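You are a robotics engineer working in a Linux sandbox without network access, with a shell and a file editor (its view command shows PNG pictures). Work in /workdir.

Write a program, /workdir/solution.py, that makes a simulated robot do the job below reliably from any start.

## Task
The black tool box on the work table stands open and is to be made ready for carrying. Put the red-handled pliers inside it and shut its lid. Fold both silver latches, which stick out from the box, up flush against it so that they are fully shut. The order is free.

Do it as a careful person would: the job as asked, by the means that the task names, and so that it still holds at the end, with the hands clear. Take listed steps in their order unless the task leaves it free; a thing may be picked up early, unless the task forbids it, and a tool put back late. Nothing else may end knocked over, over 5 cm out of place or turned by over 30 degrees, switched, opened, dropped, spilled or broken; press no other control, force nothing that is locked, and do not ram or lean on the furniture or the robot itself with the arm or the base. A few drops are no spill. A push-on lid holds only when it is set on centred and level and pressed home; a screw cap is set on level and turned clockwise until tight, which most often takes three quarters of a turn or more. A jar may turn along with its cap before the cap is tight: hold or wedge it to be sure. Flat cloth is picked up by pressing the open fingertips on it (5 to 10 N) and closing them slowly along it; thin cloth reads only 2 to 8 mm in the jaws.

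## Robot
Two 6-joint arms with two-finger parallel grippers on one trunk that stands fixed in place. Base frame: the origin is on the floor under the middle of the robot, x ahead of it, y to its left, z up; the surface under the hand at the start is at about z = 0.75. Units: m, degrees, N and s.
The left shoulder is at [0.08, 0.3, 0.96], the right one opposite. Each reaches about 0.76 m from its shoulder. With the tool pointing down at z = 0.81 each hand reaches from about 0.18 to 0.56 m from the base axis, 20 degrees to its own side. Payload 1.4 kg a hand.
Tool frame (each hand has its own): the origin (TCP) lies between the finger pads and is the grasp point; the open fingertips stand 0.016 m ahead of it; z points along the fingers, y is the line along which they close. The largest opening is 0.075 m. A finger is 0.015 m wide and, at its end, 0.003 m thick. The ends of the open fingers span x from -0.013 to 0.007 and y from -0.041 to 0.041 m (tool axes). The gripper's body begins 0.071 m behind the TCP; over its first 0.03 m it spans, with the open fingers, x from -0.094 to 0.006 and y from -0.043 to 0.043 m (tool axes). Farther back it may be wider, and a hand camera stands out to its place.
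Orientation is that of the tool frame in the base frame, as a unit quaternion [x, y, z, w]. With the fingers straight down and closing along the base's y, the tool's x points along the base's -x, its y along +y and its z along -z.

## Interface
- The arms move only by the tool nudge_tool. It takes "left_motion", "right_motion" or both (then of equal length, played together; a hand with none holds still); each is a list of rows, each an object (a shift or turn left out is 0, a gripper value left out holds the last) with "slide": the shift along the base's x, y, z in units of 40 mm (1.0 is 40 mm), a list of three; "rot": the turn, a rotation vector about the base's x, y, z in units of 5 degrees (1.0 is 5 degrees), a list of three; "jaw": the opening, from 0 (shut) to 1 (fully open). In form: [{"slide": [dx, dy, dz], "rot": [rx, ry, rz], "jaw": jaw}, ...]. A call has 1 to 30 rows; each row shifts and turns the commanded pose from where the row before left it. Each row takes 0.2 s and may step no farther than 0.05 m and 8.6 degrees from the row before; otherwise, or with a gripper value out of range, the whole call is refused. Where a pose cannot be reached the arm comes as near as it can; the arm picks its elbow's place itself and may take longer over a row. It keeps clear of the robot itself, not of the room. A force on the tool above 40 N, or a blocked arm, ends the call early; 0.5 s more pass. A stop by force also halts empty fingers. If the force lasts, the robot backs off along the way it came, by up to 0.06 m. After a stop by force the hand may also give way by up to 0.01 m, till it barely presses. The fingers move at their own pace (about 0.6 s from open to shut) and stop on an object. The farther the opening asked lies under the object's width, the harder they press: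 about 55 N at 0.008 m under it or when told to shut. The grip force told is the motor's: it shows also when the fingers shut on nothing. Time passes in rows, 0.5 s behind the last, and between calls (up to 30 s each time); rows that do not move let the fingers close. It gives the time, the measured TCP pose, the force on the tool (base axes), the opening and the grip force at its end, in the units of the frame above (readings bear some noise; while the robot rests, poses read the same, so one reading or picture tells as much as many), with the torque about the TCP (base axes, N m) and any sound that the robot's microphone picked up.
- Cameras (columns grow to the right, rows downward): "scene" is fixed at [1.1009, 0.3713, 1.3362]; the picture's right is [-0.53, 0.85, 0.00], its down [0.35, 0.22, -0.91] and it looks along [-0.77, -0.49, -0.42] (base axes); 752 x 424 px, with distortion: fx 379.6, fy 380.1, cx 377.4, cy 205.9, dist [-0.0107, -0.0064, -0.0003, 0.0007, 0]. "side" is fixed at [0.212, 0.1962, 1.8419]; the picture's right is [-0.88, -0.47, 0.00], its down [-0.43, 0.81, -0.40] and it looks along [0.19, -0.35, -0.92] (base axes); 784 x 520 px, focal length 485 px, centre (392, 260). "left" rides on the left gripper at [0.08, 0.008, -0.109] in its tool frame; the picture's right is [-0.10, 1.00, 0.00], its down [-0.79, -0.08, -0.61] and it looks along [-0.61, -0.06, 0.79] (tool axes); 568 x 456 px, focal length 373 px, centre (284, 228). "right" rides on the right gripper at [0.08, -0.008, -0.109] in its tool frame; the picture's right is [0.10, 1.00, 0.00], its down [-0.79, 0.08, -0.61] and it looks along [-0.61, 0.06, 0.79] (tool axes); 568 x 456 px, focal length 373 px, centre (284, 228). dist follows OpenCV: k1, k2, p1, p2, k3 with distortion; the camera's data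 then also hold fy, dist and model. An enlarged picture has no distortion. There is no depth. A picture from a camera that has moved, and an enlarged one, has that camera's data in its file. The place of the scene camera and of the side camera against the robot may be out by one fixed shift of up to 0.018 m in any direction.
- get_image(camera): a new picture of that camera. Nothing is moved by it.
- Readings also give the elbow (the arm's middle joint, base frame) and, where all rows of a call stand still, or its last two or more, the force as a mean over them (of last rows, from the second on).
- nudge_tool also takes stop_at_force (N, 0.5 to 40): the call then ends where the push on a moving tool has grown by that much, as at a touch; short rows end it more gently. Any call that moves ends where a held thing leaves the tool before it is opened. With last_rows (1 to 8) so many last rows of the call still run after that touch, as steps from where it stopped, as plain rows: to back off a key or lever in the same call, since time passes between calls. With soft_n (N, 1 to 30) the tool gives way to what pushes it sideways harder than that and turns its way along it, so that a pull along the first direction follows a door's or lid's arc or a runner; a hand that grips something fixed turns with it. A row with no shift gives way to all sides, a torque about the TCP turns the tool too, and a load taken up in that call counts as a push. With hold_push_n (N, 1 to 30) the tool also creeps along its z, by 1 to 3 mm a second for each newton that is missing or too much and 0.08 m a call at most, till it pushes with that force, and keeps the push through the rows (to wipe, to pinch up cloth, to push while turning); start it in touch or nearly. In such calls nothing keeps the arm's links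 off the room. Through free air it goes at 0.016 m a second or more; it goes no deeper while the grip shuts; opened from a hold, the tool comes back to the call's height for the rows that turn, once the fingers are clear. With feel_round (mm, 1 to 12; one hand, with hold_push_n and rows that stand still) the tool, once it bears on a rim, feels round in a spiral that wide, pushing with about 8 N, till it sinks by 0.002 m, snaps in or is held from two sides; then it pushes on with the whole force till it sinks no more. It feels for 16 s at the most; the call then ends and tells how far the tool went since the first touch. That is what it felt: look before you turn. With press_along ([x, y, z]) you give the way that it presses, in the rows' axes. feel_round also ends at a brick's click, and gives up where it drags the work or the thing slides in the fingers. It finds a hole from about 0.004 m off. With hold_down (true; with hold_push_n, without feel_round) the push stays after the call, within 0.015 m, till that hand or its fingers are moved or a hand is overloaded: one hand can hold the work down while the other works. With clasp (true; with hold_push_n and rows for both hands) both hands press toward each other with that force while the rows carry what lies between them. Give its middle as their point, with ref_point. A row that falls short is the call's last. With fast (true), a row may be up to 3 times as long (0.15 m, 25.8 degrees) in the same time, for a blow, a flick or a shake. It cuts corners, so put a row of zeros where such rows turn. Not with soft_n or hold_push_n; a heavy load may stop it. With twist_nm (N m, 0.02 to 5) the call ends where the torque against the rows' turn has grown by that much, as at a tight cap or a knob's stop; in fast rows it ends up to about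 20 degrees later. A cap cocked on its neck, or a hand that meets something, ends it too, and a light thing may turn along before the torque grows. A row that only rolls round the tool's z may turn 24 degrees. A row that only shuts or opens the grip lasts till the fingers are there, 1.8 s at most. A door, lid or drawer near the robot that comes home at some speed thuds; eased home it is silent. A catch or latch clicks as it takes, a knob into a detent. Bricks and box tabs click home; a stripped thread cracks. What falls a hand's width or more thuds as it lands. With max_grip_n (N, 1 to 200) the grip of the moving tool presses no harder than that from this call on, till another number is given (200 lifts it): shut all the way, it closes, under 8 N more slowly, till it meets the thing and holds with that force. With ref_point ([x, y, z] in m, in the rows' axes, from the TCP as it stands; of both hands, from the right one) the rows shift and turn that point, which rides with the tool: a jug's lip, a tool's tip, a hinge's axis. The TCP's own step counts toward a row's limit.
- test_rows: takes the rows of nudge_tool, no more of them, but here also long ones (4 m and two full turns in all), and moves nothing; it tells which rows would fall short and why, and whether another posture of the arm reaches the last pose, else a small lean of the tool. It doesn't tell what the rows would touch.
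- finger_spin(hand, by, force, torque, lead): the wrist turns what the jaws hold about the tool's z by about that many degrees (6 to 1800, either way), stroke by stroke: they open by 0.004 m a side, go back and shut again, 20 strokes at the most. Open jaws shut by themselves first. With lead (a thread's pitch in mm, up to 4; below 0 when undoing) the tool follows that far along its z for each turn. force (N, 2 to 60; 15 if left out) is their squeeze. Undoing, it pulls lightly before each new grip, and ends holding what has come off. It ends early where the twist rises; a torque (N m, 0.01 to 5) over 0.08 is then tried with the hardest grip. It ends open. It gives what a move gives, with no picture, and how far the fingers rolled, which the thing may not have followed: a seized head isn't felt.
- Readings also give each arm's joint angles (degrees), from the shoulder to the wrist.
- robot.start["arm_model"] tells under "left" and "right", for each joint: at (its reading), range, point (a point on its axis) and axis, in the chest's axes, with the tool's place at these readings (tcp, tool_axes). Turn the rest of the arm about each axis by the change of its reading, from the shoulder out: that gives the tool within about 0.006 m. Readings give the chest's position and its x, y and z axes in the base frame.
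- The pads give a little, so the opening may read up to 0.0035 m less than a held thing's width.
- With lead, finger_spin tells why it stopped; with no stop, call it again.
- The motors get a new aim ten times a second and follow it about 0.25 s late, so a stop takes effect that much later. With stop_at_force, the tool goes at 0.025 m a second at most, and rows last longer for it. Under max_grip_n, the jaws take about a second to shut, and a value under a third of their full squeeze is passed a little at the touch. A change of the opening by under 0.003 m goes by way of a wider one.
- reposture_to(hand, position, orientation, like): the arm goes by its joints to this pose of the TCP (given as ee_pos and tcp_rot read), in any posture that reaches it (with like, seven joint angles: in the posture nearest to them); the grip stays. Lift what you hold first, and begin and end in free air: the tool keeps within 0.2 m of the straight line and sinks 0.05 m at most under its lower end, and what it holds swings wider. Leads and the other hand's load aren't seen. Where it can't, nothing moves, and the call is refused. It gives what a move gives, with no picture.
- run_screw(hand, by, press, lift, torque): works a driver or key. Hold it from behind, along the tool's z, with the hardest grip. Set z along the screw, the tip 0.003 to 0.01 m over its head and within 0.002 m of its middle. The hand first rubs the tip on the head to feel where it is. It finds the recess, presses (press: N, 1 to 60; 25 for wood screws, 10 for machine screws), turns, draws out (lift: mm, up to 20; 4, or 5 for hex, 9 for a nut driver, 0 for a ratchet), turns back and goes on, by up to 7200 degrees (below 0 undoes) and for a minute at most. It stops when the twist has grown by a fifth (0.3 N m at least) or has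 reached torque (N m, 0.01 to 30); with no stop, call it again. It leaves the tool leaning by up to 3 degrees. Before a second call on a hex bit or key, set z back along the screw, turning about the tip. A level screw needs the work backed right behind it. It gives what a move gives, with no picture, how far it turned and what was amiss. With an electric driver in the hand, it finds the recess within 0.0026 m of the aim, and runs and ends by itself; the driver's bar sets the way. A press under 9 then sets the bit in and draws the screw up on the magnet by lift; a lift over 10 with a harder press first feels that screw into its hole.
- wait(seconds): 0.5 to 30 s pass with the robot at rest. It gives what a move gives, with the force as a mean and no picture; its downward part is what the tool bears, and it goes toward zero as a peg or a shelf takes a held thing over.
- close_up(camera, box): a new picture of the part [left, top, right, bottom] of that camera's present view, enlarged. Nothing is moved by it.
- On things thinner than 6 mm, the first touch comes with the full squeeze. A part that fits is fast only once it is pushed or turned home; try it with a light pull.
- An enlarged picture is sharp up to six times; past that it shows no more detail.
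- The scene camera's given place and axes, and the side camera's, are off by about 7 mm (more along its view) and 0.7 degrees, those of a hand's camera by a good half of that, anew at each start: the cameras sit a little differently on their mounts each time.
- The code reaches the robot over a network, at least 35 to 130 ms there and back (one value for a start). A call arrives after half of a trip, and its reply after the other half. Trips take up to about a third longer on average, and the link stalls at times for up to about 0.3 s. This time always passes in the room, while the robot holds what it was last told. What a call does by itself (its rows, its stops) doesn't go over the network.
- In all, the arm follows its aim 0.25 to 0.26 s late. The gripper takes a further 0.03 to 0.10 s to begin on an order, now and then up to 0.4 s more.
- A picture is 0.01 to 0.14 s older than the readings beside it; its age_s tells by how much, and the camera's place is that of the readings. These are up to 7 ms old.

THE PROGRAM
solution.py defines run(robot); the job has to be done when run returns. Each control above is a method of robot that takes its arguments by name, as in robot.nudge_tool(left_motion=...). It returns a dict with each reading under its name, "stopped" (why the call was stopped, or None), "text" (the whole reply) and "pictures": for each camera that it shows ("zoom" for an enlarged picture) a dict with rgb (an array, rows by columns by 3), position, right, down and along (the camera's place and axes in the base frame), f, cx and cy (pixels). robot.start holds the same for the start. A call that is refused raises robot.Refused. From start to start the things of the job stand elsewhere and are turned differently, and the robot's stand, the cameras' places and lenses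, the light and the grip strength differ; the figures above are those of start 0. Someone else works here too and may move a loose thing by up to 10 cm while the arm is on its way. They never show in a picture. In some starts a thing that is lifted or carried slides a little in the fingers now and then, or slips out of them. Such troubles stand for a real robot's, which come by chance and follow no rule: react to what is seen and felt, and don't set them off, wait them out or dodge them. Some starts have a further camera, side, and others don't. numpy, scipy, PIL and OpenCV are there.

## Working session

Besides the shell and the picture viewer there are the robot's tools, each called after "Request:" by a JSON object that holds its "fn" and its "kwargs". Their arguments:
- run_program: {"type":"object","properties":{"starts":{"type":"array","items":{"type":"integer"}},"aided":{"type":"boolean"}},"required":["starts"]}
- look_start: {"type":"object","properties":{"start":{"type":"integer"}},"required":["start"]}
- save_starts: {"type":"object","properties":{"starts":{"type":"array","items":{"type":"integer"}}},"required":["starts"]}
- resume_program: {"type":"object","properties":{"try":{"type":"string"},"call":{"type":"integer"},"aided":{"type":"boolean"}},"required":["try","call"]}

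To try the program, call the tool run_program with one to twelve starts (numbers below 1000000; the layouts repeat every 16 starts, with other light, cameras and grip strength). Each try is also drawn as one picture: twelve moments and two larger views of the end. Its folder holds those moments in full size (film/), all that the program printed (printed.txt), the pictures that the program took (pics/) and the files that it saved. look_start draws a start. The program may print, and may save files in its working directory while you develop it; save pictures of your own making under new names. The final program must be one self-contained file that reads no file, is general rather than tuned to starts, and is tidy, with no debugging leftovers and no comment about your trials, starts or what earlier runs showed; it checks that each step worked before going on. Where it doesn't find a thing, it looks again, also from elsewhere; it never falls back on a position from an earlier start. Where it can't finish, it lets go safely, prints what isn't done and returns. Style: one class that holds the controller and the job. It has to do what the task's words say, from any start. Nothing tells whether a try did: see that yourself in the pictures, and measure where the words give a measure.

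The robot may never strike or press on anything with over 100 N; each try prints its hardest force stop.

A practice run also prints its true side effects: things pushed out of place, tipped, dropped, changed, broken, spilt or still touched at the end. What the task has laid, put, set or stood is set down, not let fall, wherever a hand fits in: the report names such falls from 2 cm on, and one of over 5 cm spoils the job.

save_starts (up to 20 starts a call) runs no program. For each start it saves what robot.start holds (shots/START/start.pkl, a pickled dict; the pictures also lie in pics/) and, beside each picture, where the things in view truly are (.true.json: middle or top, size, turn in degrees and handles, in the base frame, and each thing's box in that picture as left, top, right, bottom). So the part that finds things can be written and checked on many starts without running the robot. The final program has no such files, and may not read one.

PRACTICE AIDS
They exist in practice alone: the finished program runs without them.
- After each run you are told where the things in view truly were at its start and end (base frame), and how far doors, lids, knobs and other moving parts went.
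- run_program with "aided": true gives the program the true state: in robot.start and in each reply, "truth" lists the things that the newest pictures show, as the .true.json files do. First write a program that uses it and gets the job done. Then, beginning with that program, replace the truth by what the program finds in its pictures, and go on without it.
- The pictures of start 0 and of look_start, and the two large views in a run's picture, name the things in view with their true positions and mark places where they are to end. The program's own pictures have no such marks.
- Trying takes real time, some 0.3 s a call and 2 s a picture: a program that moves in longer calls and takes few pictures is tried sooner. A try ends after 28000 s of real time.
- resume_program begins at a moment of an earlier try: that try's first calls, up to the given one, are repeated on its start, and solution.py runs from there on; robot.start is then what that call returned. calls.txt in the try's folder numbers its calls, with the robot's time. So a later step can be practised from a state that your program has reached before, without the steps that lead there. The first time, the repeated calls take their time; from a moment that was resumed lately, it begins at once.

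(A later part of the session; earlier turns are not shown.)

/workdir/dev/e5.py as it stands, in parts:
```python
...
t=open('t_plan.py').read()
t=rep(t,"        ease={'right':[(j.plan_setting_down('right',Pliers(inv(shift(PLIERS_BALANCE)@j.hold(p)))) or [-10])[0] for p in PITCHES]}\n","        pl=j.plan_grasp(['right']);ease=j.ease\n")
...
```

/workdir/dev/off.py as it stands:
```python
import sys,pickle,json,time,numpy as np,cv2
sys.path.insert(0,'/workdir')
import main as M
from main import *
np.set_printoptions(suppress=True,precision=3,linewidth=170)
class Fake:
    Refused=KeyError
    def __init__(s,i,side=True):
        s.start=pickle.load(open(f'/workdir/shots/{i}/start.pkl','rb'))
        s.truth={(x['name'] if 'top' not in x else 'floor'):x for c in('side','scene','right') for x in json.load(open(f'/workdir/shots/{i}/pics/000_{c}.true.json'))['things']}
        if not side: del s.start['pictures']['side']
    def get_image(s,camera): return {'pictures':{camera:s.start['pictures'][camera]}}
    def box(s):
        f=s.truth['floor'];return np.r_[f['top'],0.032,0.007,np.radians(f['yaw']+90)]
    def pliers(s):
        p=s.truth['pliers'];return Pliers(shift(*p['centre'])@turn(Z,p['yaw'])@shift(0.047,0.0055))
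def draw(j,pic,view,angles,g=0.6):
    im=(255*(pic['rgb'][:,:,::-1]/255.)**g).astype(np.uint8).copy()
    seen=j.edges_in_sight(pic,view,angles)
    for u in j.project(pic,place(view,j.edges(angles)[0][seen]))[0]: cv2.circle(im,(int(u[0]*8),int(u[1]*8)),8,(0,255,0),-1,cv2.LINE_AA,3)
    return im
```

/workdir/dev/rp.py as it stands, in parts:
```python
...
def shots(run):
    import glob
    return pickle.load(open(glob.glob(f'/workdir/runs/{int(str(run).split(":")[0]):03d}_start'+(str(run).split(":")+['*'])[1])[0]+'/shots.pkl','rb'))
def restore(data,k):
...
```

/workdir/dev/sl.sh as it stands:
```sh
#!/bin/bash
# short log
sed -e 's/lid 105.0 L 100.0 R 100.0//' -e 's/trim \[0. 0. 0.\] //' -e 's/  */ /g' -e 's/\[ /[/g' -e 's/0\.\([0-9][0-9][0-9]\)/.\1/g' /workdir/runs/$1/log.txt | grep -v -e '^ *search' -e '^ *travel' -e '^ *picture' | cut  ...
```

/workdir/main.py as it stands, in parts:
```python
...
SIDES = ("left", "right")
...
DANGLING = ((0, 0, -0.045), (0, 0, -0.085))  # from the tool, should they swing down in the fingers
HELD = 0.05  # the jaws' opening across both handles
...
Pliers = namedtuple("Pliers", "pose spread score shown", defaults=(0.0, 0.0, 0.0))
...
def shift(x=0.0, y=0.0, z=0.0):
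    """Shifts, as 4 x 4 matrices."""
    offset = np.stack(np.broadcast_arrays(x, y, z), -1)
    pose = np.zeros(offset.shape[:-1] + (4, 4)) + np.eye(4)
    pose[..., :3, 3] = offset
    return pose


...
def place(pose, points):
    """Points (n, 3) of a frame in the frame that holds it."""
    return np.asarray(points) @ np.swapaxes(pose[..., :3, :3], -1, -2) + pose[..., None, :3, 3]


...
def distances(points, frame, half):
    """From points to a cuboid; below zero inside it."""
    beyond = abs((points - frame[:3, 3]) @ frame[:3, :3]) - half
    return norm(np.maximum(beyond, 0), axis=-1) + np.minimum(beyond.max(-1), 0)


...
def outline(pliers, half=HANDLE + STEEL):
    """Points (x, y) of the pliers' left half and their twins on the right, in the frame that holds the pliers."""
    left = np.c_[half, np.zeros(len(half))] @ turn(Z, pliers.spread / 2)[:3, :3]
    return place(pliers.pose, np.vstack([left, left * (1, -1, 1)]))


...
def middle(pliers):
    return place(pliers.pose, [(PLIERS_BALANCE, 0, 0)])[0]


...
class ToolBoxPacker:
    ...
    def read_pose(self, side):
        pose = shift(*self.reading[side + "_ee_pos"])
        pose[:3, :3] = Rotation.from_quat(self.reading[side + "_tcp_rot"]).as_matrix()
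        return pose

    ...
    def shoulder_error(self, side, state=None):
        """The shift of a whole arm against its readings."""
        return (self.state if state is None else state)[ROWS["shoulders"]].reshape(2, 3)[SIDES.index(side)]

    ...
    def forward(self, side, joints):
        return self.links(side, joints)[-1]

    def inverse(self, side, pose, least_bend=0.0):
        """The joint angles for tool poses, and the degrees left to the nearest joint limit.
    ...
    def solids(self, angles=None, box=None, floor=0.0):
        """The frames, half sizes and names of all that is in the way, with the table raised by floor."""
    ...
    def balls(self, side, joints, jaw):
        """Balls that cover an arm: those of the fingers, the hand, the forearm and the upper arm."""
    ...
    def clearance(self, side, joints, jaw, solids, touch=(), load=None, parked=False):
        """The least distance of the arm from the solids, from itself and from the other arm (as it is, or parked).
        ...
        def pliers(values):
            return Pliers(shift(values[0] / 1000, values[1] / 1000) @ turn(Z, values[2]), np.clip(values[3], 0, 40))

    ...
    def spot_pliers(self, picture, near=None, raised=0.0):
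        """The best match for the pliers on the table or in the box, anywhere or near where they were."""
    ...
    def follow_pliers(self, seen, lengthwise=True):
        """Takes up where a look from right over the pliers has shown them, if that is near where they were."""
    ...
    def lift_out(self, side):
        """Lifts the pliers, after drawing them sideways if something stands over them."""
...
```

```bash
cd /workdir && dev/sl.sh 030_start267 170 | head -120
```

```text
l t1.4 n4 tip [.339 0.3 .194] err [-1. -0. -5.] [0. 0.8 -0.1] F [2.3, -0.1, -1.3] T [0.0, -0.07, 0.0] w .0751 | box [0.55, .069, 0.82] pl [.239, -.085, .758] 3.0 tilt 1
 l t3.8 n9 tip [.287 0.46 .234] err [0. 1. -1.] [0. 0.3 -0.1] F [3.1, 1.9, 2.2] T [-0.01, 0.07, 0.04] w .0751 | box [0.55, .069, 0.82] pl [.239, -.085, .758] 3.0 tilt 1
r t5.1 n4 tip [.344 -.297 .197] err [2. -1. -2.] [-0. 0.2 0.1] F [3.4, 0.0, 0.6] T [0.03, -0.02, 0.01] w .0751 | box [0.55, .069, 0.82] pl [.239, -.085, .758] 3.0 tilt 1
 r t7.5 n9 tip [.288 -.458 .236] err [1. 1. 1.] [-0. 0.3 0.5] F [3.2, -1.4, 2.7] T [0.02, 0.03, 0.07] w .0751 | box [0.55, .069, 0.82] pl [.239, -.085, .758] 3.0 tilt 1
find_box []
 observe side True q 0.88 n [1433. 1679. 60. 62.] ang [0. 105. 97.3 94.6] box [.551 .076 .766] [1.9 0. -44.9] 
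 observe scene False q 0.78 n [1512. 1369. 77. 55.] ang [0. 105. 99.7 99.2] box [.562 .083 .769] [2.2 -0.1 -44.8] 
stow_pliers []
 find_pliers []
 spot side score 0.87 shown 1.00 at [.246 -.065 .766] 2.6 spread 0 raised .000
 inspect_pliers ['right']
 r t21.5 n30 tip [-.028 -.352 .201] err [3. -1. 2.] [-0.1 -0.5 -0.5] F [-1.6, -2.4, -0.3] T [-0.02, -0.05, 0.02] w .0751 | box [0.55, .069, 0.82] pl [.239, -.085, .758] 3
 observe right False None box [.562 .083 .769] [2.2 -0.1 -44.8] ([0.0, 0.0, 0.0, 0.0, 0.0, 0.0], [0.0, -0.0, 0.0])
 spot right score 0.87 shown 1.00 at [.238 -.066 .766] 5.4 spread 0 raised .000
 pick_up []
 r t58.1 n30 tip [.187 -.569 .246] err [-0. 1. -3.] [0.5 0.4 0.4] F [-2.0, 0.8, -2.7] T [0.0, -0.06, 0.02] w .0751 | box [0.55, .069, 0.82] pl [.239, -.085, .758] 3.0 til
 sight_box ['left']
 l t62.1 n15 tip [-.093 -.151 .314] err [-1. 1. 0.] [0.1 0.3 -0.2] F [-4.3, 5.1, -6.2] T [-0.04, 0.02, -0.1] w .0751 | box [0.55, .069, 0.82] pl [.239, -.085, .758] 3.0 t
 observe left False q 0.78 n [1190. 1522. 151. 0.] ang [0. 105. 99.8 100. ] box [.556 .075 .767] [2. -0.1 -44.8] ([0.3, -0.3, -0.1, -0.9, -2.2, 3.4], [-3.0, -8.0, 0.0])
 inspect_pliers ['left']
 l t66.5 n12 tip [-.142 -.323 .151] err [0. 2. 1.] [-0.2 -0.6 -0.2] F [-2.7, 4.5, -0.4] T [0.08, -0.07, -0.05] w .0751 | box [0.55, .069, 0.82] pl [.239, -.085, .758] 3.0
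 observe left False None box [.556 .075 .767] [2. -0.1 -44.8] ([0.3, -0.3, -0.1, -0.9, -2.2, 3.4], [-3.0, -8.0, 0.0])
 spot left score 0.93 shown 0.99 at [.241 -.082 .765] 1.4 spread 0 raised .000
 seize ['left']
 l t71.8 n3 tip [-.158 -.343 .139] err [1. -1. 6.] [-0.7 -0.2 0.5] F [3.0, -2.1, 1.5] T [0.04, 0.08, 0.03] w .0751 | box [0.55, .069, 0.82] pl [.239, -.085, .758] 3.0 til
 l t73.0 n3 tip [-.146 -.345 .097] err [-4. -0. 4.] [-0.1 0.3 -0. ] F [-5.5, 6.1, -0.5] T [0.02, 0.05, 0.02] w .0751 | box [0.55, .069, 0.82] pl [.239, -.085, .758] 3.0 t
 sink ['left']
 l t73.8 n1 tip [-.143 -.346 .091] err [-3. -0. 4.] [-0.3 0.1 -0. ] F [-1.5, 0.4, 0.3] T [0.02, 0.03, 0.04] w .0751 | box [0.55, .069, 0.82] pl [.239, -.085, .758] 3.0 ti
 l t74.5 n1 tip [-.141 -.343 .079] err [-3. 2. 3.] [0.1 0.4 0.1] F [-4.7, 4.5, 0.9] T [-0.01, 0.04, 0.04] w .0751 | box [0.55, .069, 0.82] pl [.239, -.085, .758] 3.0 tilt
 l t75.3 n1 tip [-.135 -.343 .069] err [-3. 1. 4.] [-0. 0.4 -0. ] F [-3.2, 2.8, 0.3] T [0.05, 0.08, 0.04] w .0751 | box [0.55, .069, 0.82] pl [.239, -.085, .758] 3.0 tilt
 l t76.0 n1 tip [-0.13 -.342 .058] err [-2. 1. 5.] [-0. 0.4 0.1] F [-2.6, 4.1, -0.8] T [0.05, 0.07, 0.04] w .0751 | box [0.55, .069, 0.82] pl [.239, -.085, .758] 3.0 tilt
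 spot left score 0.87 shown 0.98 at [.244 -.082 .765] 1.1 spread 0 raised .000
 settle ['left']
 l t78.1 n1 tip [-.129 -.342 .054] err [-3. 1. 4.] [-0. 0.4 0.4] trim [2. -1. -4.] F [-5.4, 4.8, 0.9] T [0.04, 0.07, 0.03] w .0751 | box [0.55, .069, 0.82] pl [.239, -.08
 sink ['left']
 l t78.8 n1 tip [-.126 -.341 .043] err [-3. 1. 3.] [0.1 0.4 0.3] trim [2. -1. -4.] F [-5.1, 4.9, 1.0] T [0.02, 0.06, 0.05] w .0751 | box [0.55, .069, 0.82] pl [.239, -.08
 l t79.6 n1 tip [-.122 -0.34 .035] err [-4. 0. 4.] [0. 0.4 0.3] trim [2. -1. -4.] F [-5.1, 6.3, 2.5] T [0.0, 0.05, 0.02] w .0751 | box [0.55, .069, 0.82] pl [.239, -.085,
 l t80.4 n1 tip [-.118 -.338 .025] err [-4. 1. 4.] [0. 0.4 0.2] trim [2. -1. -4.] F [-5.4, 5.7, 2.2] T [0.04, 0.11, 0.08] w .0751 | box [0.55, .069, 0.82] pl [.239, -.085
 l t81.1 n1 tip [-.114 -.335 .016] err [-3. 1. 4.] [0.2 0.4 0.3] trim [2. -1. -4.] F [-4.7, 4.2, 0.7] T [0.0, 0.06, 0.11] w .0751 | box [0.55, .069, 0.82] pl [.239, -.085
 touch_down ['left']
 l t81.9 n1 tip [-.113 -.336 .011] err [-3. -0. 4.] [0. 0.3 0.2] trim [2. -1. -4.] F [-3.2, 4.8, 0.7] T [0.0, 0.04, 0.06] w .0751 | box [0.55, .069, 0.82] pl [.239, -.085
 l t82.7 n1 tip [-.112 -.336 .008] err [-2. -1. 5.] [-0.2 0.3 0.3] trim [2. -1. -4.] F [-4.1, 4.7, 1.5] T [0.01, 0.04, 0.08] w .0751 | box [0.55, .069, 0.82] pl [.239, -.
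 l t83.4 n1 tip [-0.11 -.336 .004] err [-1. -2. 5.] [-0.4 0. 0.3] trim [2. -1. -4.] F [-1.4, 1.7, 1.4] T [-0.01, 0.06, 0.06] w .0751 | box [0.55, .069, 0.82] pl [.239, -.
 l t84.2 n1 tip [-.111 -.336 .002] err [-1. -2. 7.] [-0.4 0. 0.3] trim [2. -1. -4.] F [-1.2, 2.0, 2.0] T [-0.05, -0.1, 0.04] w .0751 | box [0.55, .069, 0.82] pl [.239, -.
 l t84.9 n1 tip [-0.11 -.336 .002] err [-1. -2. 10.] [-0.4 0. 0.3] trim [2. -1. -4.] F [-2.8, 2.4, 2.9] T [-0.03, -0.12, 0.02] w .0751 | box [0.55, .069, 0.82] pl [.239, 
 l t85.7 n1 tip [-0.11 -.337 .002] err [-1. -3. 14.] [-0.5 0. 0.2] trim [2. -1. -4.] F [-4.5, 4.1, 5.3] T [-0.06, -0.08, 0.05] w .0749 | box [0.55, .069, 0.82] pl [.239, 
 spot left score 0.81 shown 0.90 at [.247 -.081 .763] 2.3 spread 0 raised -.002
 spot left score 0.81 shown 0.89 at [.245 -.081 .765] 2.2 spread 0 raised .000
 l t89.7 n4 tip [-.107 -.338 .002] err [0. -5. 14.] [-1.2 0.2 -0.1] trim [2. -1. -4.] F [1.3, 0.1, 5.3] T [0.17, -0.06, -0.08] w .0488 | box [0.55, .069, 0.82] pl [.239, 
 lift_out ['left']
 l t97.8 n26 tip [-.149 -.302 .133] err [34. -36. -64.] [0. -0.3 0.2] F [-4.7, 5.5, -0.3] T [0.03, 0.0, 0.03] w 0.0 stopped in row 22 (left hand): the held thing left the
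 !! left hand: stopped in row 22 (left hand): the held thing left the tool; the commanded pose is now the measured one
 !! left hand: stopped in row 22 (left hand): the held thing left the tool; the commanded pose is now the measured one
 !! left hand: stopped in row 22 (left hand): the held thing left the tool; the commanded pose is now the measured one
draw_back []
 l t99.4 n4 tip [-.149 -.302 .133] err [1. -0. 0.] [-0.1 -0. 0.1] F [-3.3, 3.2, -0.2] T [0.01, -0.01, 0.01] w .018 | box [0.55, .072, 0.82] pl [.279, -.037, .758] -2.0 ti
 back_off ['left']
 l t103.7 n18 tip [-.458 .093 .222] err [4. -0. -4.] [-0.3 0.3 0.2] F [1.3, -0.8, -0.5] T [0.02, -0.02, 0.06] w .018 | box [0.55, .072, 0.82] pl [.279, -.037, .758] -2.0 
 restate_aim ['left']
 back_off ['right']
find_box []
 angle lid 105.0
 observe side False q 0.83 n [1427. 1677. 60. 62.] ang [0. 105. 96.6 92.2] box [.556 .078 .767] [2.1 -0. -46.2] 
 observe scene False q 0.78 n [1518. 1396. 77. 55.] ang [0. 105. 100. 99.1] box [.556 .078 .767] [2. -0.1 -46.2] 
 angle lid 105.0
stow_pliers []
 find_pliers []
 inspect_pliers ['right']
 r t115.3 n15 tip [-0.08 -.334 .162] err [-0. -1. -0.] [0.5 -0.2 0.3] F [-1.6, -2.2, -0.9] T [0.06, -0.03, 0.03] w .0751 | box [0.55, .072, 0.82] pl [.279, -.037, .758] -
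 observe right False None box [.556 .078 .767] [2. -0.1 -46.2] ([0.0, 0.0, 0.0, 0.0, 0.0, 0.0], [0.0, -0.0, 0.0])
 spot right score 0.91 shown 1.00 at [.271 -.016 .765] 0.3 spread 1 raised .000
 pick_up []
 sight_box ['right']
 r t140.5 n25 tip [-.008 -.208 0.3 ] err [1. 0. -4.] [-0.7 0.3 -0.3] F [1.2, 5.5, 3.5] T [-0.02, 0.02, -0.07] w .0751 | box [0.55, .072, 0.82] pl [.279, -.037, .758] -2.0
 observe right False q 0.92 n [1758. 632. 105. 60.] ang [0. 105. 99.5 99.5] box [.555 .076 .767] [2. -0.1 -46.3] ([-0.2, 0.4, 0.5, 2.2, -0.4, -1.0], [14.0, 2.0, 1.0])
 inspect_pliers ['right']
 r t143.8 n6 tip [-.063 -.221 0.16 ] err [3. -3. 1.] [-0.4 -0.6 -0.2] F [2.0, 0.6, -0.5] T [-0.06, -0.06, -0.03] w .0751 | box [0.55, .072, 0.82] pl [.279, -.037, .758] -
 observe right False q 0.90 n [443. 0. 0. 152.] ang [0. 105. 100. 94.6] box [.554 .077 .765] [2. 0.1 -46.2] ([-1.0, -0.1, 1.5, 1.8, -1.5, -0.9], [17.0, 3.0, 6.0])
 spot right score 0.94 shown 1.00 at [.272 -.024 .763] -1.6 spread 1 raised .000
 seize ['right']
 r t155.5 n3 tip [-.099 -.242 .131] err [1. 2. 1.] [0.2 0. 0.1] F [2.9, 2.2, 1.9] T [-0.05, 0.12, 0.09] w .059 | box [0.55, .072, 0.82] pl [.279, -.037, .758] -2.0 tilt 1
 r t156.7 n3 tip [-.099 -.244 .092] err [-0. 2. 1.] [0.4 0. 0. ] F [-0.9, -1.7, 2.5] T [-0.01, 0.04, -0.02] w .059 | box [0.55, .072, 0.82] pl [.279, -.037, .758] -2.0 ti
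 sink ['right']
 r t157.4 n1 tip [-0.1 -.243 .079] err [0. 2. 1.] [0.3 0. 0. ] F [-0.4, -0.3, 1.5] T [-0.05, 0.09, 0.0] w .059 | box [0.55, .072, 0.82] pl [.279, -.037, .758] -2.0 tilt 1
 r t158.2 n1 tip [-.099 -.244 .066] err [0. 2. 2.] [0.3 0. -0.1] F [-0.3, 1.2, 1.9] T [-0.01, 0.09, 0.01] w .059 | box [0.55, .072, 0.82] pl [.279, -.037, .758] -2.0 tilt
 r t158.9 n1 tip [-.099 -.245 .052] err [-0. 3. 2.] [0.4 -0.1 -0.1] F [-1.0, -0.6, 1.7] T [-0.05, 0.1, -0.02] w .059 | box [0.55, .072, 0.82] pl [.279, -.037, .758] -2.0 
 spot right score 0.96 shown 1.00 at [.272 -.028 .763] -2.1 spread 1 raised .000
 settle ['right']
 r t161.0 n2 tip [-.092 -.256 .045] err [-3. 1. -5.] [-0.8 0.4 0.3] trim [0. -6. -1.] F [1.2, 3.9, -1.1] T [-0.05, 0.06, -0.04] w .059 | box [0.55, .072, 0.82] pl [.279, 
 r t161.7 n1 tip [-.092 -.255 .046] err [-4. -3. -9.] [-1. 0.5 0.2] trim [2. -2. 4.] F [-0.1, 1.2, -1.9] T [0.06, 0.01, 0.0] w .059 | box [0.55, .072, 0.82] pl [.279, -.0
 r t162.5 n1 tip [-.095 -.248 .052] err [-3. -0. -6.] [-0.4 0.2 0.3] trim [4. 2. 7.] F [-0.6, -2.7, -1.3] T [0.07, -0.02, 0.03] w .059 | box [0.55, .072, 0.82] pl [.279, 
 r t163.2 n1 tip [-.095 -.248 .052] err [-2. 2. -5.] [-0.4 0.2 0.3] trim [3. 1. 6.] F [0.5, -0.7, -0.4] T [0.07, 0.03, 0.05] w .059 | box [0.55, .072, 0.82] pl [.279, -.0
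 sink ['right']
 r t164.0 n1 tip [-.096 -.244 .047] err [-0. 3. 2.] [0.4 -0.1 0.2] trim [3. 1. 6.] F [-2.6, -3.8, 1.6] T [0.11, -0.01, -0.04] w .059 | box [0.55, .072, 0.82] pl [.279, -.
 r t164.8 n1 tip [-.096 -.245 .034] err [-1. 3. 2.] [0.3 -0.1 0.2] trim [3. 1. 6.] F [-0.4, -0.3, 1.9] T [0.01, 0.03, -0.04] w .059 | box [0.55, .072, 0.82] pl [.279, -.0
 r t165.5 n1 tip [-.094 -.246 0.02 ] err [-0. 3. 1.] [0.3 -0.1 0.2] trim [3. 1. 6.] F [-1.2, -1.2, 3.1] T [0.01, 0.05, -0.07] w .059 | box [0.55, .072, 0.82] pl [.279, -.
 touch_down ['right']
 r t166.3 n1 tip [-.095 -.245 .017] err [0. 4. 3.] [0.3 -0.1 0.2] trim [3. 1. 6.] F [-0.9, 0.0, 2.3] T [0.0, 0.06, -0.06] w .059 | box [0.55, .072, 0.82] pl [.279, -.037,
 r t167.1 n1 tip [-.095 -.246 .012] err [-0. 3. 2.] [0.2 -0.1 0.2] trim [3. 1. 6.] F [-1.6, 1.0, 1.8] T [0.02, 0.07, -0.06] w .059 | box [0.55, .072, 0.82] pl [.279, -.03
 r t167.8 n1 tip [-.095 -.247 .009] err [-1. 3. 2.] [0.2 -0.1 0.2] trim [3. 1. 6.] F [-1.1, 0.6, 2.8] T [0.0, 0.02, -0.05] w .059 | box [0.55, .072, 0.82] pl [.279, -.037
 r t168.6 n1 tip [-.095 -.246 .004] err [-0. 3. 2.] [0.3 -0.1 0.2] trim [3. 1. 6.] F [-1.4, 0.3, 1.4] T [0.0, 0.03, -0.02] w .059 | box [0.55, .072, 0.82] pl [.279, -.037
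 r t169.4 n1 tip [-.094 -.246 .002] err [0. 3. 3.] [0.1 -0.1 0.2] trim [3. 1. 6.] F [-1.4, -1.9, 4.5] T [-0.08, 0.12, 0.0] w .059 | box [0.55, .072, 0.82] pl [.279, -.037
 r t170.1 n1 tip [-.094 -.246 .001] err [0. 3. 7.] [0.2 -0.2 0.3] trim [3. 1. 6.] F [-0.8, 0.9, 4.7] T [-0.13, 0.13, -0.06] w .059 | box [0.55, .072, 0.82] pl [.279, -.03
 r t170.9 n1 tip [-.093 -.247 -0. ] err [1. 2. 9.] [-0.3 -0.6 0.1] trim [3. 1. 6.] F [-2.7, -2.2, 8.9] T [0.19, 0.19, 0.15] w .059 | box [0.55, .072, 0.82] pl [.279, -.03
 r t171.6 n1 tip [-.093 -.247 -0. ] err [0. 2. 13.] [-0.5 -1.1 0.3] trim [3. 1. 6.] F [-4.4, -2.5, 11.4] T [0.17, 0.14, 0.14] w .0589 | box [0.55, .072, 0.82] pl [.279, -
 r t172.4 n1 tip [-.093 -.246 -.001] err [1. 2. 17.] [-0.5 -1.3 0.3] trim [3. 1. 6.] F [-5.1, -2.8, 13.7] T [0.17, 0.21, 0.22] w .0589 | box [0.55, .072, 0.82] pl [.279, 
 spot right score 0.96 shown 0.78 at [.275 -.029 .762] -2.4 spread 0 raised -.001
 spot right score 0.96 shown 0.77 at [.275 -.029 .763] -2.4 spread 0 raised .000
 r t175.9 n4 tip [-.094 -.244 -.001] err [1. 4. 17.] [-0.1 -1.7 0.5] trim [3. 1. 6.] F [-5.1, -1.9, 13.3] T [-0.19, 0.36, 0.0] w .0432 | box [.551, .073, 0.82] pl [0.28, 
 tug ['right']
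 r t177.3 n4 tip [-.094 -.245 .001] err [-3. -1. -7.] [-0.7 0.3 0.1] trim [3. 1. 6.] F [-0.9, -0.8, -2.4] T [0.02, -0.15, 0.01] w .0432 | box [.551, .073, 0.82] pl [.279,
 r t178.9 n4 tip [-0.09 -.248 .003] err [-3. -6. -6.] [-1.9 -0. -0. ] trim [3. 1. 6.] F [0.2, -0.3, -0.5] T [-0.03, 0.02, -0.07] w .0612 | box [.551, .073, 0.82] pl [.279
 back_off ['right']
 r t180.2 n4 tip [-.089 -.251 .035] err [-2. -4. -9.] [-1.1 0.2 0.1] F [1.0, 0.2, -1.7] T [0.04, 0.01, 0.04] w .0612 | box [.551, .073, 0.82] pl [.279, -.028, .758] -5.0 
 r t181.6 n4 tip [-.087 -.253 .067] err [-1. -3. -8.] [-0.8 0.3 0.2] F [2.6, 2.9, -2.6] T [0.06, 0.04, 0.02] w .0612 | box [.551, .073, 0.82] pl [.279, -.028, .758] -5.0 
 r t183.0 n4 tip [-.097 -.261 .097] err [-1. -4. -8.] [-1.3 0.4 0.2] F [0.9, 0.2, -3.2] T [0.05, -0.04, -0.01] w .0612 | box [.551, .073, 0.82] pl [.279, -.028, .758] -5.
 r t184.4 n4 tip [-.096 -.264 .129] err [-1. -3. -9.] [-1. 0.3 0. ] F [1.8, 3.0, -2.7] T [0.07, -0.01, 0.03] w .0612 | box [.551, .073, 0.82] pl [.279, -.028, .758] -5.0 
stow_pliers []
 find_pliers []
 inspect_pliers ['right']
```

```bash
cd /workdir && grep -n "search\|^ *pick_up\|^ *tug\|lift_out\|picture #" runs/030_start267/log.txt | head -60; ls runs/030_start267/film
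```

```text
8:  picture #0 side
9:  picture #1 scene
14:    picture #2 side
19:      picture #3 right
22:  pick_up []
23:    search (0.41, 'right', [[30.0, 22.0, 93.0, 14.0, -13.0, 111.0], [32.0, 58.0, 83.0, -6.0, -11.0, 112.0]])
24:    search (1.03, 'right', [[31.0, 28.0, 69.0, 51.0, -5.0, 103.0], [32.0, 49.0, 88.0, 13.0, -5.0, 104.0]])
25:    search (0.91, 'right', [[32.0, 34.0, 60.0, 56.0, -3.0, 106.0], [33.0, 53.0, 76.0, 26.0, -2.0, 106.0]])
26:    search (1.94, 'right', [[40.0, 32.0, 68.0, 27.0, 7.0, -34.0], [39.0, 69.0, 42.0, 40.0, 5.0, -35.0]])
27:    search (2.38, 'right', [[39.0, 35.0, 66.0, 24.0, 5.0, 8.0], [39.0, 70.0, 43.0, 35.0, 4.0, 9.0]])
28:    search (2.45, 'left', [[-38.0, 46.0, 44.0, 73.0, -33.0, 103.0], [-36.0, 63.0, 65.0, 43.0, -31.0, 104.0]])
29:    search (2.43, 'left', [[-40.0, 41.0, 50.0, 74.0, -21.0, 101.0], [-38.0, 62.0, 60.0, 54.0, -17.0, 102.0]])
30:    search (2.32, 'left', [[-27.0, 42.0, 43.0, 74.0, -1.0, -93.0], [-26.0, 64.0, 51.0, 57.0, 0.0, -93.0]])
31:    search (2.39, 'left', [[-29.0, 37.0, 51.0, 63.0, -16.0, -58.0], [-28.0, 65.0, 47.0, 57.0, -14.0, -57.0]])
32:    search (2.45, 'left', [[-31.0, 43.0, 42.0, 66.0, -27.0, -49.0], [-30.0, 58.0, 65.0, 37.0, -25.0, -48.0]])
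33:    search (4.29, 'left', [[-56.0, 38.0, 74.0, 74.0, 11.0, -61.0], [-54.0, 52.0, 80.0, 54.0, 11.0, -59.0]])
34:    search (2.45, 'right', [[44.0, 20.0, 101.0, 66.0, -5.0, 39.0], [45.0, 34.0, 113.0, 39.0, -5.0, 39.0]])
40:      picture #4 left
45:      picture #5 left
48:    search (4.28, 'left', [[-57.0, 36.0, 78.0, 73.0, 12.0, -58.0], [-54.0, 56.0, 73.0, 59.0, 11.0, -55.0]])
58:      picture #6 left
74:      picture #7 left
78:    lift_out ['left']
79:      search (-0.88, 'left', [[-55.0, 54.0, 75.0, 58.0, 12.0, -55.0], [-52.0, 23.0, 83.0, 82.0, 12.0, -52.0]])
92:  picture #8 side
93:  picture #9 scene
103:      picture #10 right
106:  pick_up []
107:    search None
108:    search None
109:    search (1.01, 'left', [[-65.0, 22.0, 101.0, 52.0, -18.0, 104.0], [-65.0, 37.0, 112.0, 26.0, -18.0, 104.0]])
110:    search (0.59, 'left', [[-61.0, 26.0, 94.0, 56.0, -16.0, 103.0], [-60.0, 40.0, 105.0, 31.0, -16.0, 104.0]])
111:    search (0.72, 'left', [[-51.0, 26.0, 94.0, 68.0, 10.0, -51.0], [-51.0, 39.0, 106.0, 43.0, 10.0, -51.0]])
112:    search (0.99, 'left', [[-54.0, 33.0, 84.0, 73.0, 14.0, -54.0], [-53.0, 48.0, 91.0, 52.0, 14.0, -53.0]])
113:    search (1.04, 'right', [[62.0, 18.0, 106.0, 51.0, 16.0, -104.0], [63.0, 33.0, 118.0, 24.0, 16.0, -103.0]])
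114:    search (-2.19, 'right', [[23.0, -4.0, 139.0, -3.0, -14.0, 20.0], [42.0, 26.0, 146.0, -42.0, 1.0, 33.0]])
115:    search (0.71, 'right', [[53.0, 28.0, 90.0, 69.0, -10.0, 53.0], [53.0, 41.0, 101.0, 45.0, -10.0, 53.0]])
116:    search (0.48, 'right', [[50.0, 20.0, 101.0, 65.0, -7.0, 49.0], [50.0, 34.0, 113.0, 39.0, -7.0, 49.0]])
120:      picture #11 right
125:      picture #12 right
128:    search None
129:    search (1.28, 'right', [[65.0, 14.0, 112.0, 49.0, 17.0, -104.0], [64.0, 32.0, 123.0, 21.0, 17.0, -104.0]])
130:    search (0.05, 'right', [[67.0, 12.0, 123.0, 33.0, 32.0, -112.0], [66.0, 35.0, 130.0, 3.0, 31.0, -113.0]])
131:    search (0.62, 'right', [[54.0, 25.0, 97.0, 65.0, -11.0, 55.0], [54.0, 39.0, 108.0, 40.0, -11.0, 55.0]])
132:    search (0.39, 'right', [[51.0, 16.0, 108.0, 62.0, -8.0, 52.0], [51.0, 32.0, 119.0, 34.0, -8.0, 52.0]])
141:      picture #13 right
162:      picture #14 right
166:    tug ['right']
179:      picture #15 right
182:  pick_up []
183:    search None
184:    search None
185:    search (0.68, 'left', [[-65.0, 22.0, 101.0, 52.0, -19.0, 104.0], [-65.0, 37.0, 112.0, 26.0, -19.0, 104.0]])
186:    search (0.21, 'left', [[-64.0, 25.0, 100.0, 49.0, -26.0, 103.0], [-64.0, 41.0, 109.0, 24.0, -26.0, 104.0]])
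187:    search (0.51, 'left', [[-51.0, 25.0, 95.0, 68.0, 8.0, -44.0], [-51.0, 39.0, 106.0, 43.0, 8.0, -44.0]])
188:    search (0.81, 'left', [[-54.0, 33.0, 84.0, 73.0, 12.0, -48.0], [-54.0, 47.0, 93.0, 51.0, 12.0, -47.0]])
189:    search (1.37, 'right', [[65.0, 16.0, 111.0, 49.0, 17.0, -104.0], [65.0, 33.0, 121.0, 21.0, 17.0, -104.0]])
190:    search None
191:    search (0.51, 'right', [[55.0, 26.0, 95.0, 65.0, -10.0, 61.0], [55.0, 40.0, 106.0, 39.0, -10.0, 61.0]])
192:    search (0.44, 'right', [[52.0, 18.0, 106.0, 62.0, -9.0, 57.0], [52.0, 34.0, 117.0, 35.0, -9.0, 57.0]])
00_0s.png
01_22s.png
02_78s.png
03_98s.png
04_140s.png
05_176s.png
06_236s.png
07_290s.png
08_379s.png
09_445s.png
10_562s.png
11_643s.png
```

```bash
cd /workdir && dev/sl.sh 030_start263 200 | grep -B14 -A4 '!!' | head -70
```

```text
 r t70.4 n1 tip [-0.03 -.428 .017] err [1. -1. 2.] [-0. -0.4 -0. ] trim [-2. 2. -2.] F [-1.5, 0.3, 2.9] T [-0.06, 0.07, -0.03] w .075 | box [0.55, .069, 0.82] pl [.224, -0.21, .758] -155.0 tilt 1
 touch_down ['right']
 r t71.2 n1 tip [-0.03 -.428 .012] err [1. -0. 2.] [-0.2 -0.3 0. ] trim [-2. 2. -2.] F [-0.6, -0.3, 2.3] T [-0.07, 0.05, 0.0] w .075 | box [0.55, .069, 0.82] pl [.224, -0.21, .758] -155.0 tilt 1
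 r t72.0 n1 tip [-0.03 -.427 .009] err [2. 0. 2.] [-0.2 -0.3 0. ] trim [-2. 2. -2.] F [-0.5, 0.0, 0.6] T [-0.07, 0.01, 0.01] w .075 | box [0.55, .069, 0.82] pl [.224, -0.21, .758] -155.0 tilt 1
 r t72.7 n1 tip [-0.03 -.426 .005] err [2. 1. 2.] [-0.1 -0.6 0.1] trim [-2. 2. -2.] F [0.3, -0.1, 1.8] T [-0.03, 0.03, 0.03] w .075 | box [0.55, .069, 0.82] pl [.224, -0.21, .758] -155.0 tilt 1
 r t73.5 n1 tip [-0.03 -.426 .001] err [2. 1. 2.] [-0.2 -0.5 0. ] trim [-2. 2. -2.] F [0.9, 0.0, 0.9] T [-0.05, 0.0, 0.02] w .075 | box [0.55, .069, 0.82] pl [.224, -0.21, .758] -155.0 tilt 1
 r t74.3 n1 tip [-.029 -.427 -.001] err [3. 0. 4.] [-0. -0.6 -0. ] trim [-2. 2. -2.] F [-1.2, 0.0, 4.0] T [-0.05, -0.21, 0.04] w .0749 | box [0.55, .069, 0.82] pl [.224, -0.21, .758] -155.0 tilt 1
 r t75.0 n1 tip [-.029 -.426 -.001] err [3. 0. 8.] [-0. -0.6 -0. ] trim [-2. 2. -2.] F [-2.8, -0.2, 7.4] T [-0.08, -0.28, 0.04] w .0749 | box [0.55, .069, 0.82] pl [.224, -0.21, .758] -155.0 tilt 1
 r t75.8 n1 tip [-.029 -.425 -.002] err [4. 1. 11.] [-0.2 -0.5 0. ] trim [-2. 2. -2.] F [0.2, 0.7, 10.5] T [-0.17, -0.41, 0.12] w .0748 | box [0.55, .069, 0.82] pl [.224, -0.21, .758] -155.0 tilt 1
 spot right score 0.95 shown 0.94 at [.237 -.211 0.76 ] -154.7 spread 0 raised -.007
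 spot right score 0.94 shown 0.91 at [.235 -.213 .767] -154.7 spread 0 raised .000
 r t79.8 n4 tip [-.029 -.425 -.002] err [4. 1. 11.] [-0.3 -0.4 0.3] trim [-2. 2. -2.] F [1.5, -0.1, 9.9] T [0.18, -0.19, -0.04] w .0508 | box [0.55, .069, 0.82] pl [.224, -.211, .758] -155.0 tilt 1
 lift_out ['right']
 r t85.9 n30 tip [-.006 -.442 .032] err [13. 174. -159.] [11.5 13.9 6.1] F [1.0, 1.0, -1.5] T [0.01, 0.03, 0.12] w .0505 stopped in row 11 (right hand): the force on the tool passed its limit at 40 N 
 !! right hand: stopped in row 11 (right hand): the force on the tool passed its limit at 40 N (the readings are from after the stop); the commanded pose is now the measured one
 !! right hand: stopped in row 11 (right hand): the force on the tool passed its limit at 40 N (the readings are from after the stop); the commanded pose is now the measured one
 !! right hand: stopped in row 11 (right hand): the force on the tool passed its limit at 40 N (the readings are from after the stop); the commanded pose is now the measured one
draw_back []
 back_off ['left']
 back_off ['right']
 r t87.3 n4 tip [.001 -.438 .064] err [6. -3. -8.] [-1.3 -2.1 0.5] F [0.3, 1.2, -4.0] T [0.13, -0.07, 0.07] w .0502 | box [0.55, .069, 0.82] pl [.238, -.241, .816] -151.0 tilt 20
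```

```bash
cd /workdir && export OMP_NUM_THREADS=1 && ls runs/030_start263/film && grep -n "search\|picture #\|lift_out" runs/030_start263/log.txt | sed -n 1,30p; python - <<'E'
import cv2,numpy as np
a=[cv2.imread(f'/workdir/runs/030_start267/film/{n}') for n in('02_78s.png','03_98s.png')]
print(a[0].shape)
cv2.imwrite('/workdir/v/a.jpg',np.hstack(a))
E
```

```text
00_0s.png
01_13s.png
02_68s.png
03_86s.png
04_101s.png
05_122s.png
06_153s.png
07_188s.png
08_206s.png
09_229s.png
10_273s.png
11_296s.png
8:  picture #0 side
9:  picture #1 scene
14:    picture #2 side
19:      picture #3 right
23:    search (0.53, 'right', [[31.0, 35.0, 69.0, 28.0, -12.0, 112.0], [32.0, 56.0, 85.0, -8.0, -11.0, 112.0]])
24:    search (1.06, 'right', [[31.0, 30.0, 65.0, 52.0, -5.0, 104.0], [31.0, 45.0, 95.0, 11.0, -5.0, 104.0]])
25:    search (0.83, 'right', [[30.0, 21.0, 82.0, 38.0, -4.0, 106.0], [32.0, 49.0, 83.0, 25.0, -2.0, 107.0]])
26:    search (2.15, 'right', [[39.0, 41.0, 45.0, 56.0, 3.0, -34.0], [38.0, 68.0, 42.0, 44.0, 3.0, -34.0]])
27:    search (2.43, 'right', [[38.0, 45.0, 42.0, 49.0, 3.0, 6.0], [38.0, 65.0, 51.0, 33.0, 3.0, 6.0]])
28:    search (2.45, 'left', [[-42.0, 44.0, 48.0, 73.0, -33.0, 103.0], [-40.0, 60.0, 68.0, 44.0, -31.0, 104.0]])
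29:    search (2.41, 'left', [[-38.0, 43.0, 44.0, 72.0, -19.0, 103.0], [-36.0, 64.0, 54.0, 55.0, -16.0, 104.0]])
30:    search (2.33, 'left', [[-30.0, 37.0, 50.0, 69.0, -2.0, -99.0], [-29.0, 64.0, 50.0, 62.0, -0.0, -99.0]])
31:    search (2.39, 'left', [[-28.0, 40.0, 44.0, 67.0, -12.0, -49.0], [-27.0, 64.0, 49.0, 55.0, -11.0, -48.0]])
32:    search (2.44, 'left', [[-32.0, 43.0, 42.0, 63.0, -25.0, -44.0], [-31.0, 58.0, 63.0, 37.0, -23.0, -44.0]])
33:    search None
34:    search (3.38, 'right', [[21.0, 7.0, 117.0, 71.0, 1.0, -4.0], [21.0, 25.0, 130.0, 40.0, 1.0, -4.0]])
38:      picture #4 right
43:      picture #5 right
46:    search (3.38, 'right', [[23.0, 14.0, 111.0, 70.0, 1.0, -2.0], [23.0, 30.0, 123.0, 42.0, 1.0, -2.0]])
56:      picture #6 right
72:      picture #7 right
76:    lift_out ['right']
77:      search (-0.31, 'right', [[24.0, 28.0, 125.0, 42.0, 1.0, -2.0], [-19.0, 6.0, 105.0, 79.0, 11.0, -44.0]])
92:  picture #8 side
93:  picture #9 scene
101:      picture #10 side
102:      picture #11 scene
105:    search (1.07, 'right', [[30.0, 44.0, 44.0, 59.0, -2.0, 103.0], [31.0, 65.0, 52.0, 42.0, -0.0, 103.0]])
109:    picture #12 right
145:      picture #13 left
(400, 640, 3)
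```

View /workdir/v/a.jpg

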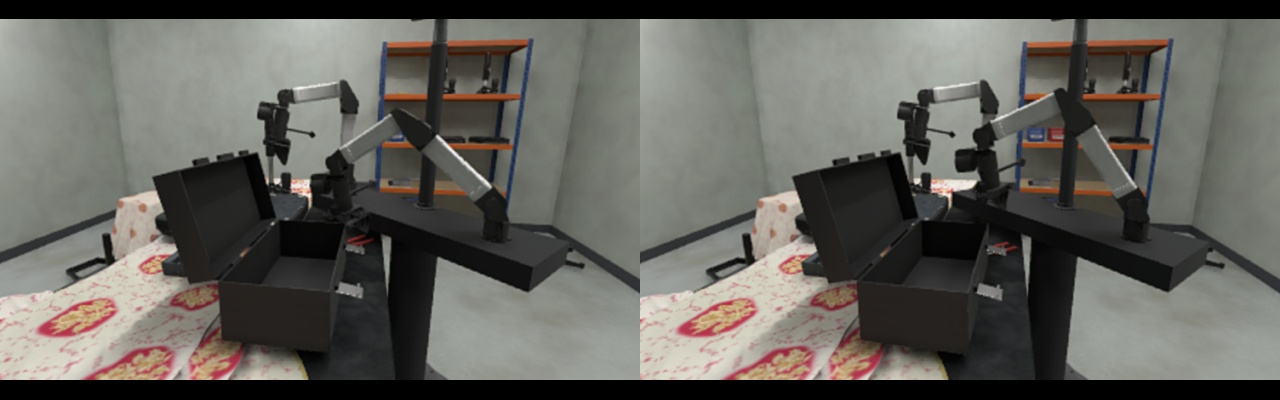

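```bash
cd /workdir/dev && export OMP_NUM_THREADS=1 && cat > t40.py <<'E'
import sys
from rp import *
np.set_printoptions(suppress=True, precision=3, linewidth=200)
def detail(j,side,path,jaw,load,touch=('table',)):
    q,room=j.inverse(side,path)
    S=j.solids()
    for k in range(len(path)):
        fingers,hand,wrist,fore,upper=j.balls(side,q[k],jaw)
        G=dict(fingers=fingers,hand=hand,wrist=wrist,fore=fore)
        if load is not None:
            tool=j.forward(side,q[k]);G['load']=(place(tool,outline(load)),np.full(22,0.014));G['dangle']=(tool[:3,3]+DANGLING,np.full(2,0.014))
        out=[]
        for g,(c,r) in G.items():
            d=[((distances(c,f,h)-r).min(),n) for f,h,n in zip(*S) if n!='table']
            m=min(d);out.append(f"{g} {m[0]*1000:.0f} {m[1]}")
        print(path[k][:3,3],np.degrees(q[k]).round(),f"room {room[k]:.0f} clr {j.clearance(side,q[k],jaw,S,touch,load,True)*1000:.0f}",' | '.join(out))
if __name__=='__main__':
  for run,k,side in (('30:267',7,'left'),('30:263',7,'right')):
    d=shots(run);j,p,t=restore(d,k);j.aim={s:j.read_pose(s) for s in SIDES}
    j.follow_pliers(j.spot_pliers(p,j.pliers))
    print(run,'truth',t['pliers']['centre'],t['pliers']['yaw'],'est',middle(j.pliers),'outline x',outline(j.pliers)[:,0].min(),'tool',j.tool(side)[:3,3], 'shoulder',j.shoulder_error(side))
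    load=inv(j.tool(side))@j.pliers.pose;j.load[side]=Pliers(shift(y=-load[Y,3])@load)
    j.move=lambda *a,**k:None
    j.lift_out(side)
    detail(j,side,j.way_up,HELD,j.load[side])
E
python t40.py
```

```text
30:267 truth [0.239, -0.085, 0.758] 3.0 est [ 0.245 -0.081  0.765] outline x 0.17151178456411456 tool [ 0.242 -0.085  0.773] shoulder [-0.003 -0.008  0.   ]
[ 0.235 -0.078  0.785] [-55.  53.  76.  58.  12. -55.] room 29 clr 9 fingers 27 body | hand 23 body | wrist 54 body | fore 138 body | load 9 trunk | dangle 75 trunk
[ 0.301 -0.11   0.785] [-51.  74.  35.  79.  11. -51.] room 7 clr -1 fingers 3 body | hand -1 body | wrist 31 lid side | fore 115 body | load 28 body | dangle 99 body
[ 0.279 -0.087  0.823] [-51.  59.  56.  73.  11. -51.] room 14 clr -3 fingers 1 body | hand -3 body | wrist 61 lid side | fore 156 body | load 25 trunk | dangle 96 body
[ 0.251 -0.057  0.873] [-51.  45.  71.  73.  11. -52.] room 15 clr -3 fingers 22 body | hand 33 body | wrist 106 body | fore 150 trunk | load -3 trunk | dangle 67 trunk
[ 0.223 -0.027  0.923] [-52.  33.  79.  76.  11. -52.] room 11 clr 31 fingers 62 trunk | hand 84 body | wrist 153 body | fore 134 trunk | load 31 trunk | dangle 39 trunk
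[0.195 0.003 0.973] [-52.  22.  84.  82.  11. -53.] room 5 clr 17 fingers 88 trunk | hand 74 trunk | wrist 199 trunk | fore 130 trunk | load 71 trunk | dangle 17 trunk
30:263 truth [0.224, -0.21, 0.758] -155.0 est [ 0.235 -0.213  0.767] outline x 0.15370696707884104 tool [ 0.235 -0.211  0.77 ] shoulder [-0.021  0.003  0.002]
[ 0.23  -0.218  0.782] [ 24.  28. 125.  42.   1.  -2.] room 43 clr 7 fingers 43 trunk | hand 23 trunk | wrist 55 body | fore 175 lid side | load 7 trunk | dangle 73 trunk
[ 0.311 -0.314  0.782] [  3.  37. 109.  48.   6. -21.] room 37 clr 49 fingers 125 trunk | hand 78 trunk | wrist 70 lid side | fore 131 lid side | load 49 trunk | dangle 140 trunk
[ 0.294 -0.337  0.82 ] [ -0.  29. 112.  52.   7. -25.] room 32 clr 29 fingers 108 trunk | hand 89 trunk | wrist 99 lid side | fore 161 lid side | load 29 trunk | dangle 113 trunk
[ 0.273 -0.367  0.87 ] [ -6.  19. 113.  60.   8. -31.] room 24 clr 7 fingers 87 trunk | hand 115 trunk | wrist 139 lid side | fore 203 lid side | load 7 trunk | dangle 89 trunk
[ 0.251 -0.397  0.92 ] [-12.  11. 111.  70.   9. -37.] room 15 clr 33 fingers 75 trunk | hand 134 trunk | wrist 180 lid side | fore 250 lid | load 33 trunk | dangle 67 trunk
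[ 0.23  -0.427  0.97 ] [-19.   6. 105.  79.  10. -44.] room 5 clr 48 fingers 95 trunk | hand 167 trunk | wrist 225 lid side | fore 267 trunk | load 84 trunk | dangle 48 trunk
```

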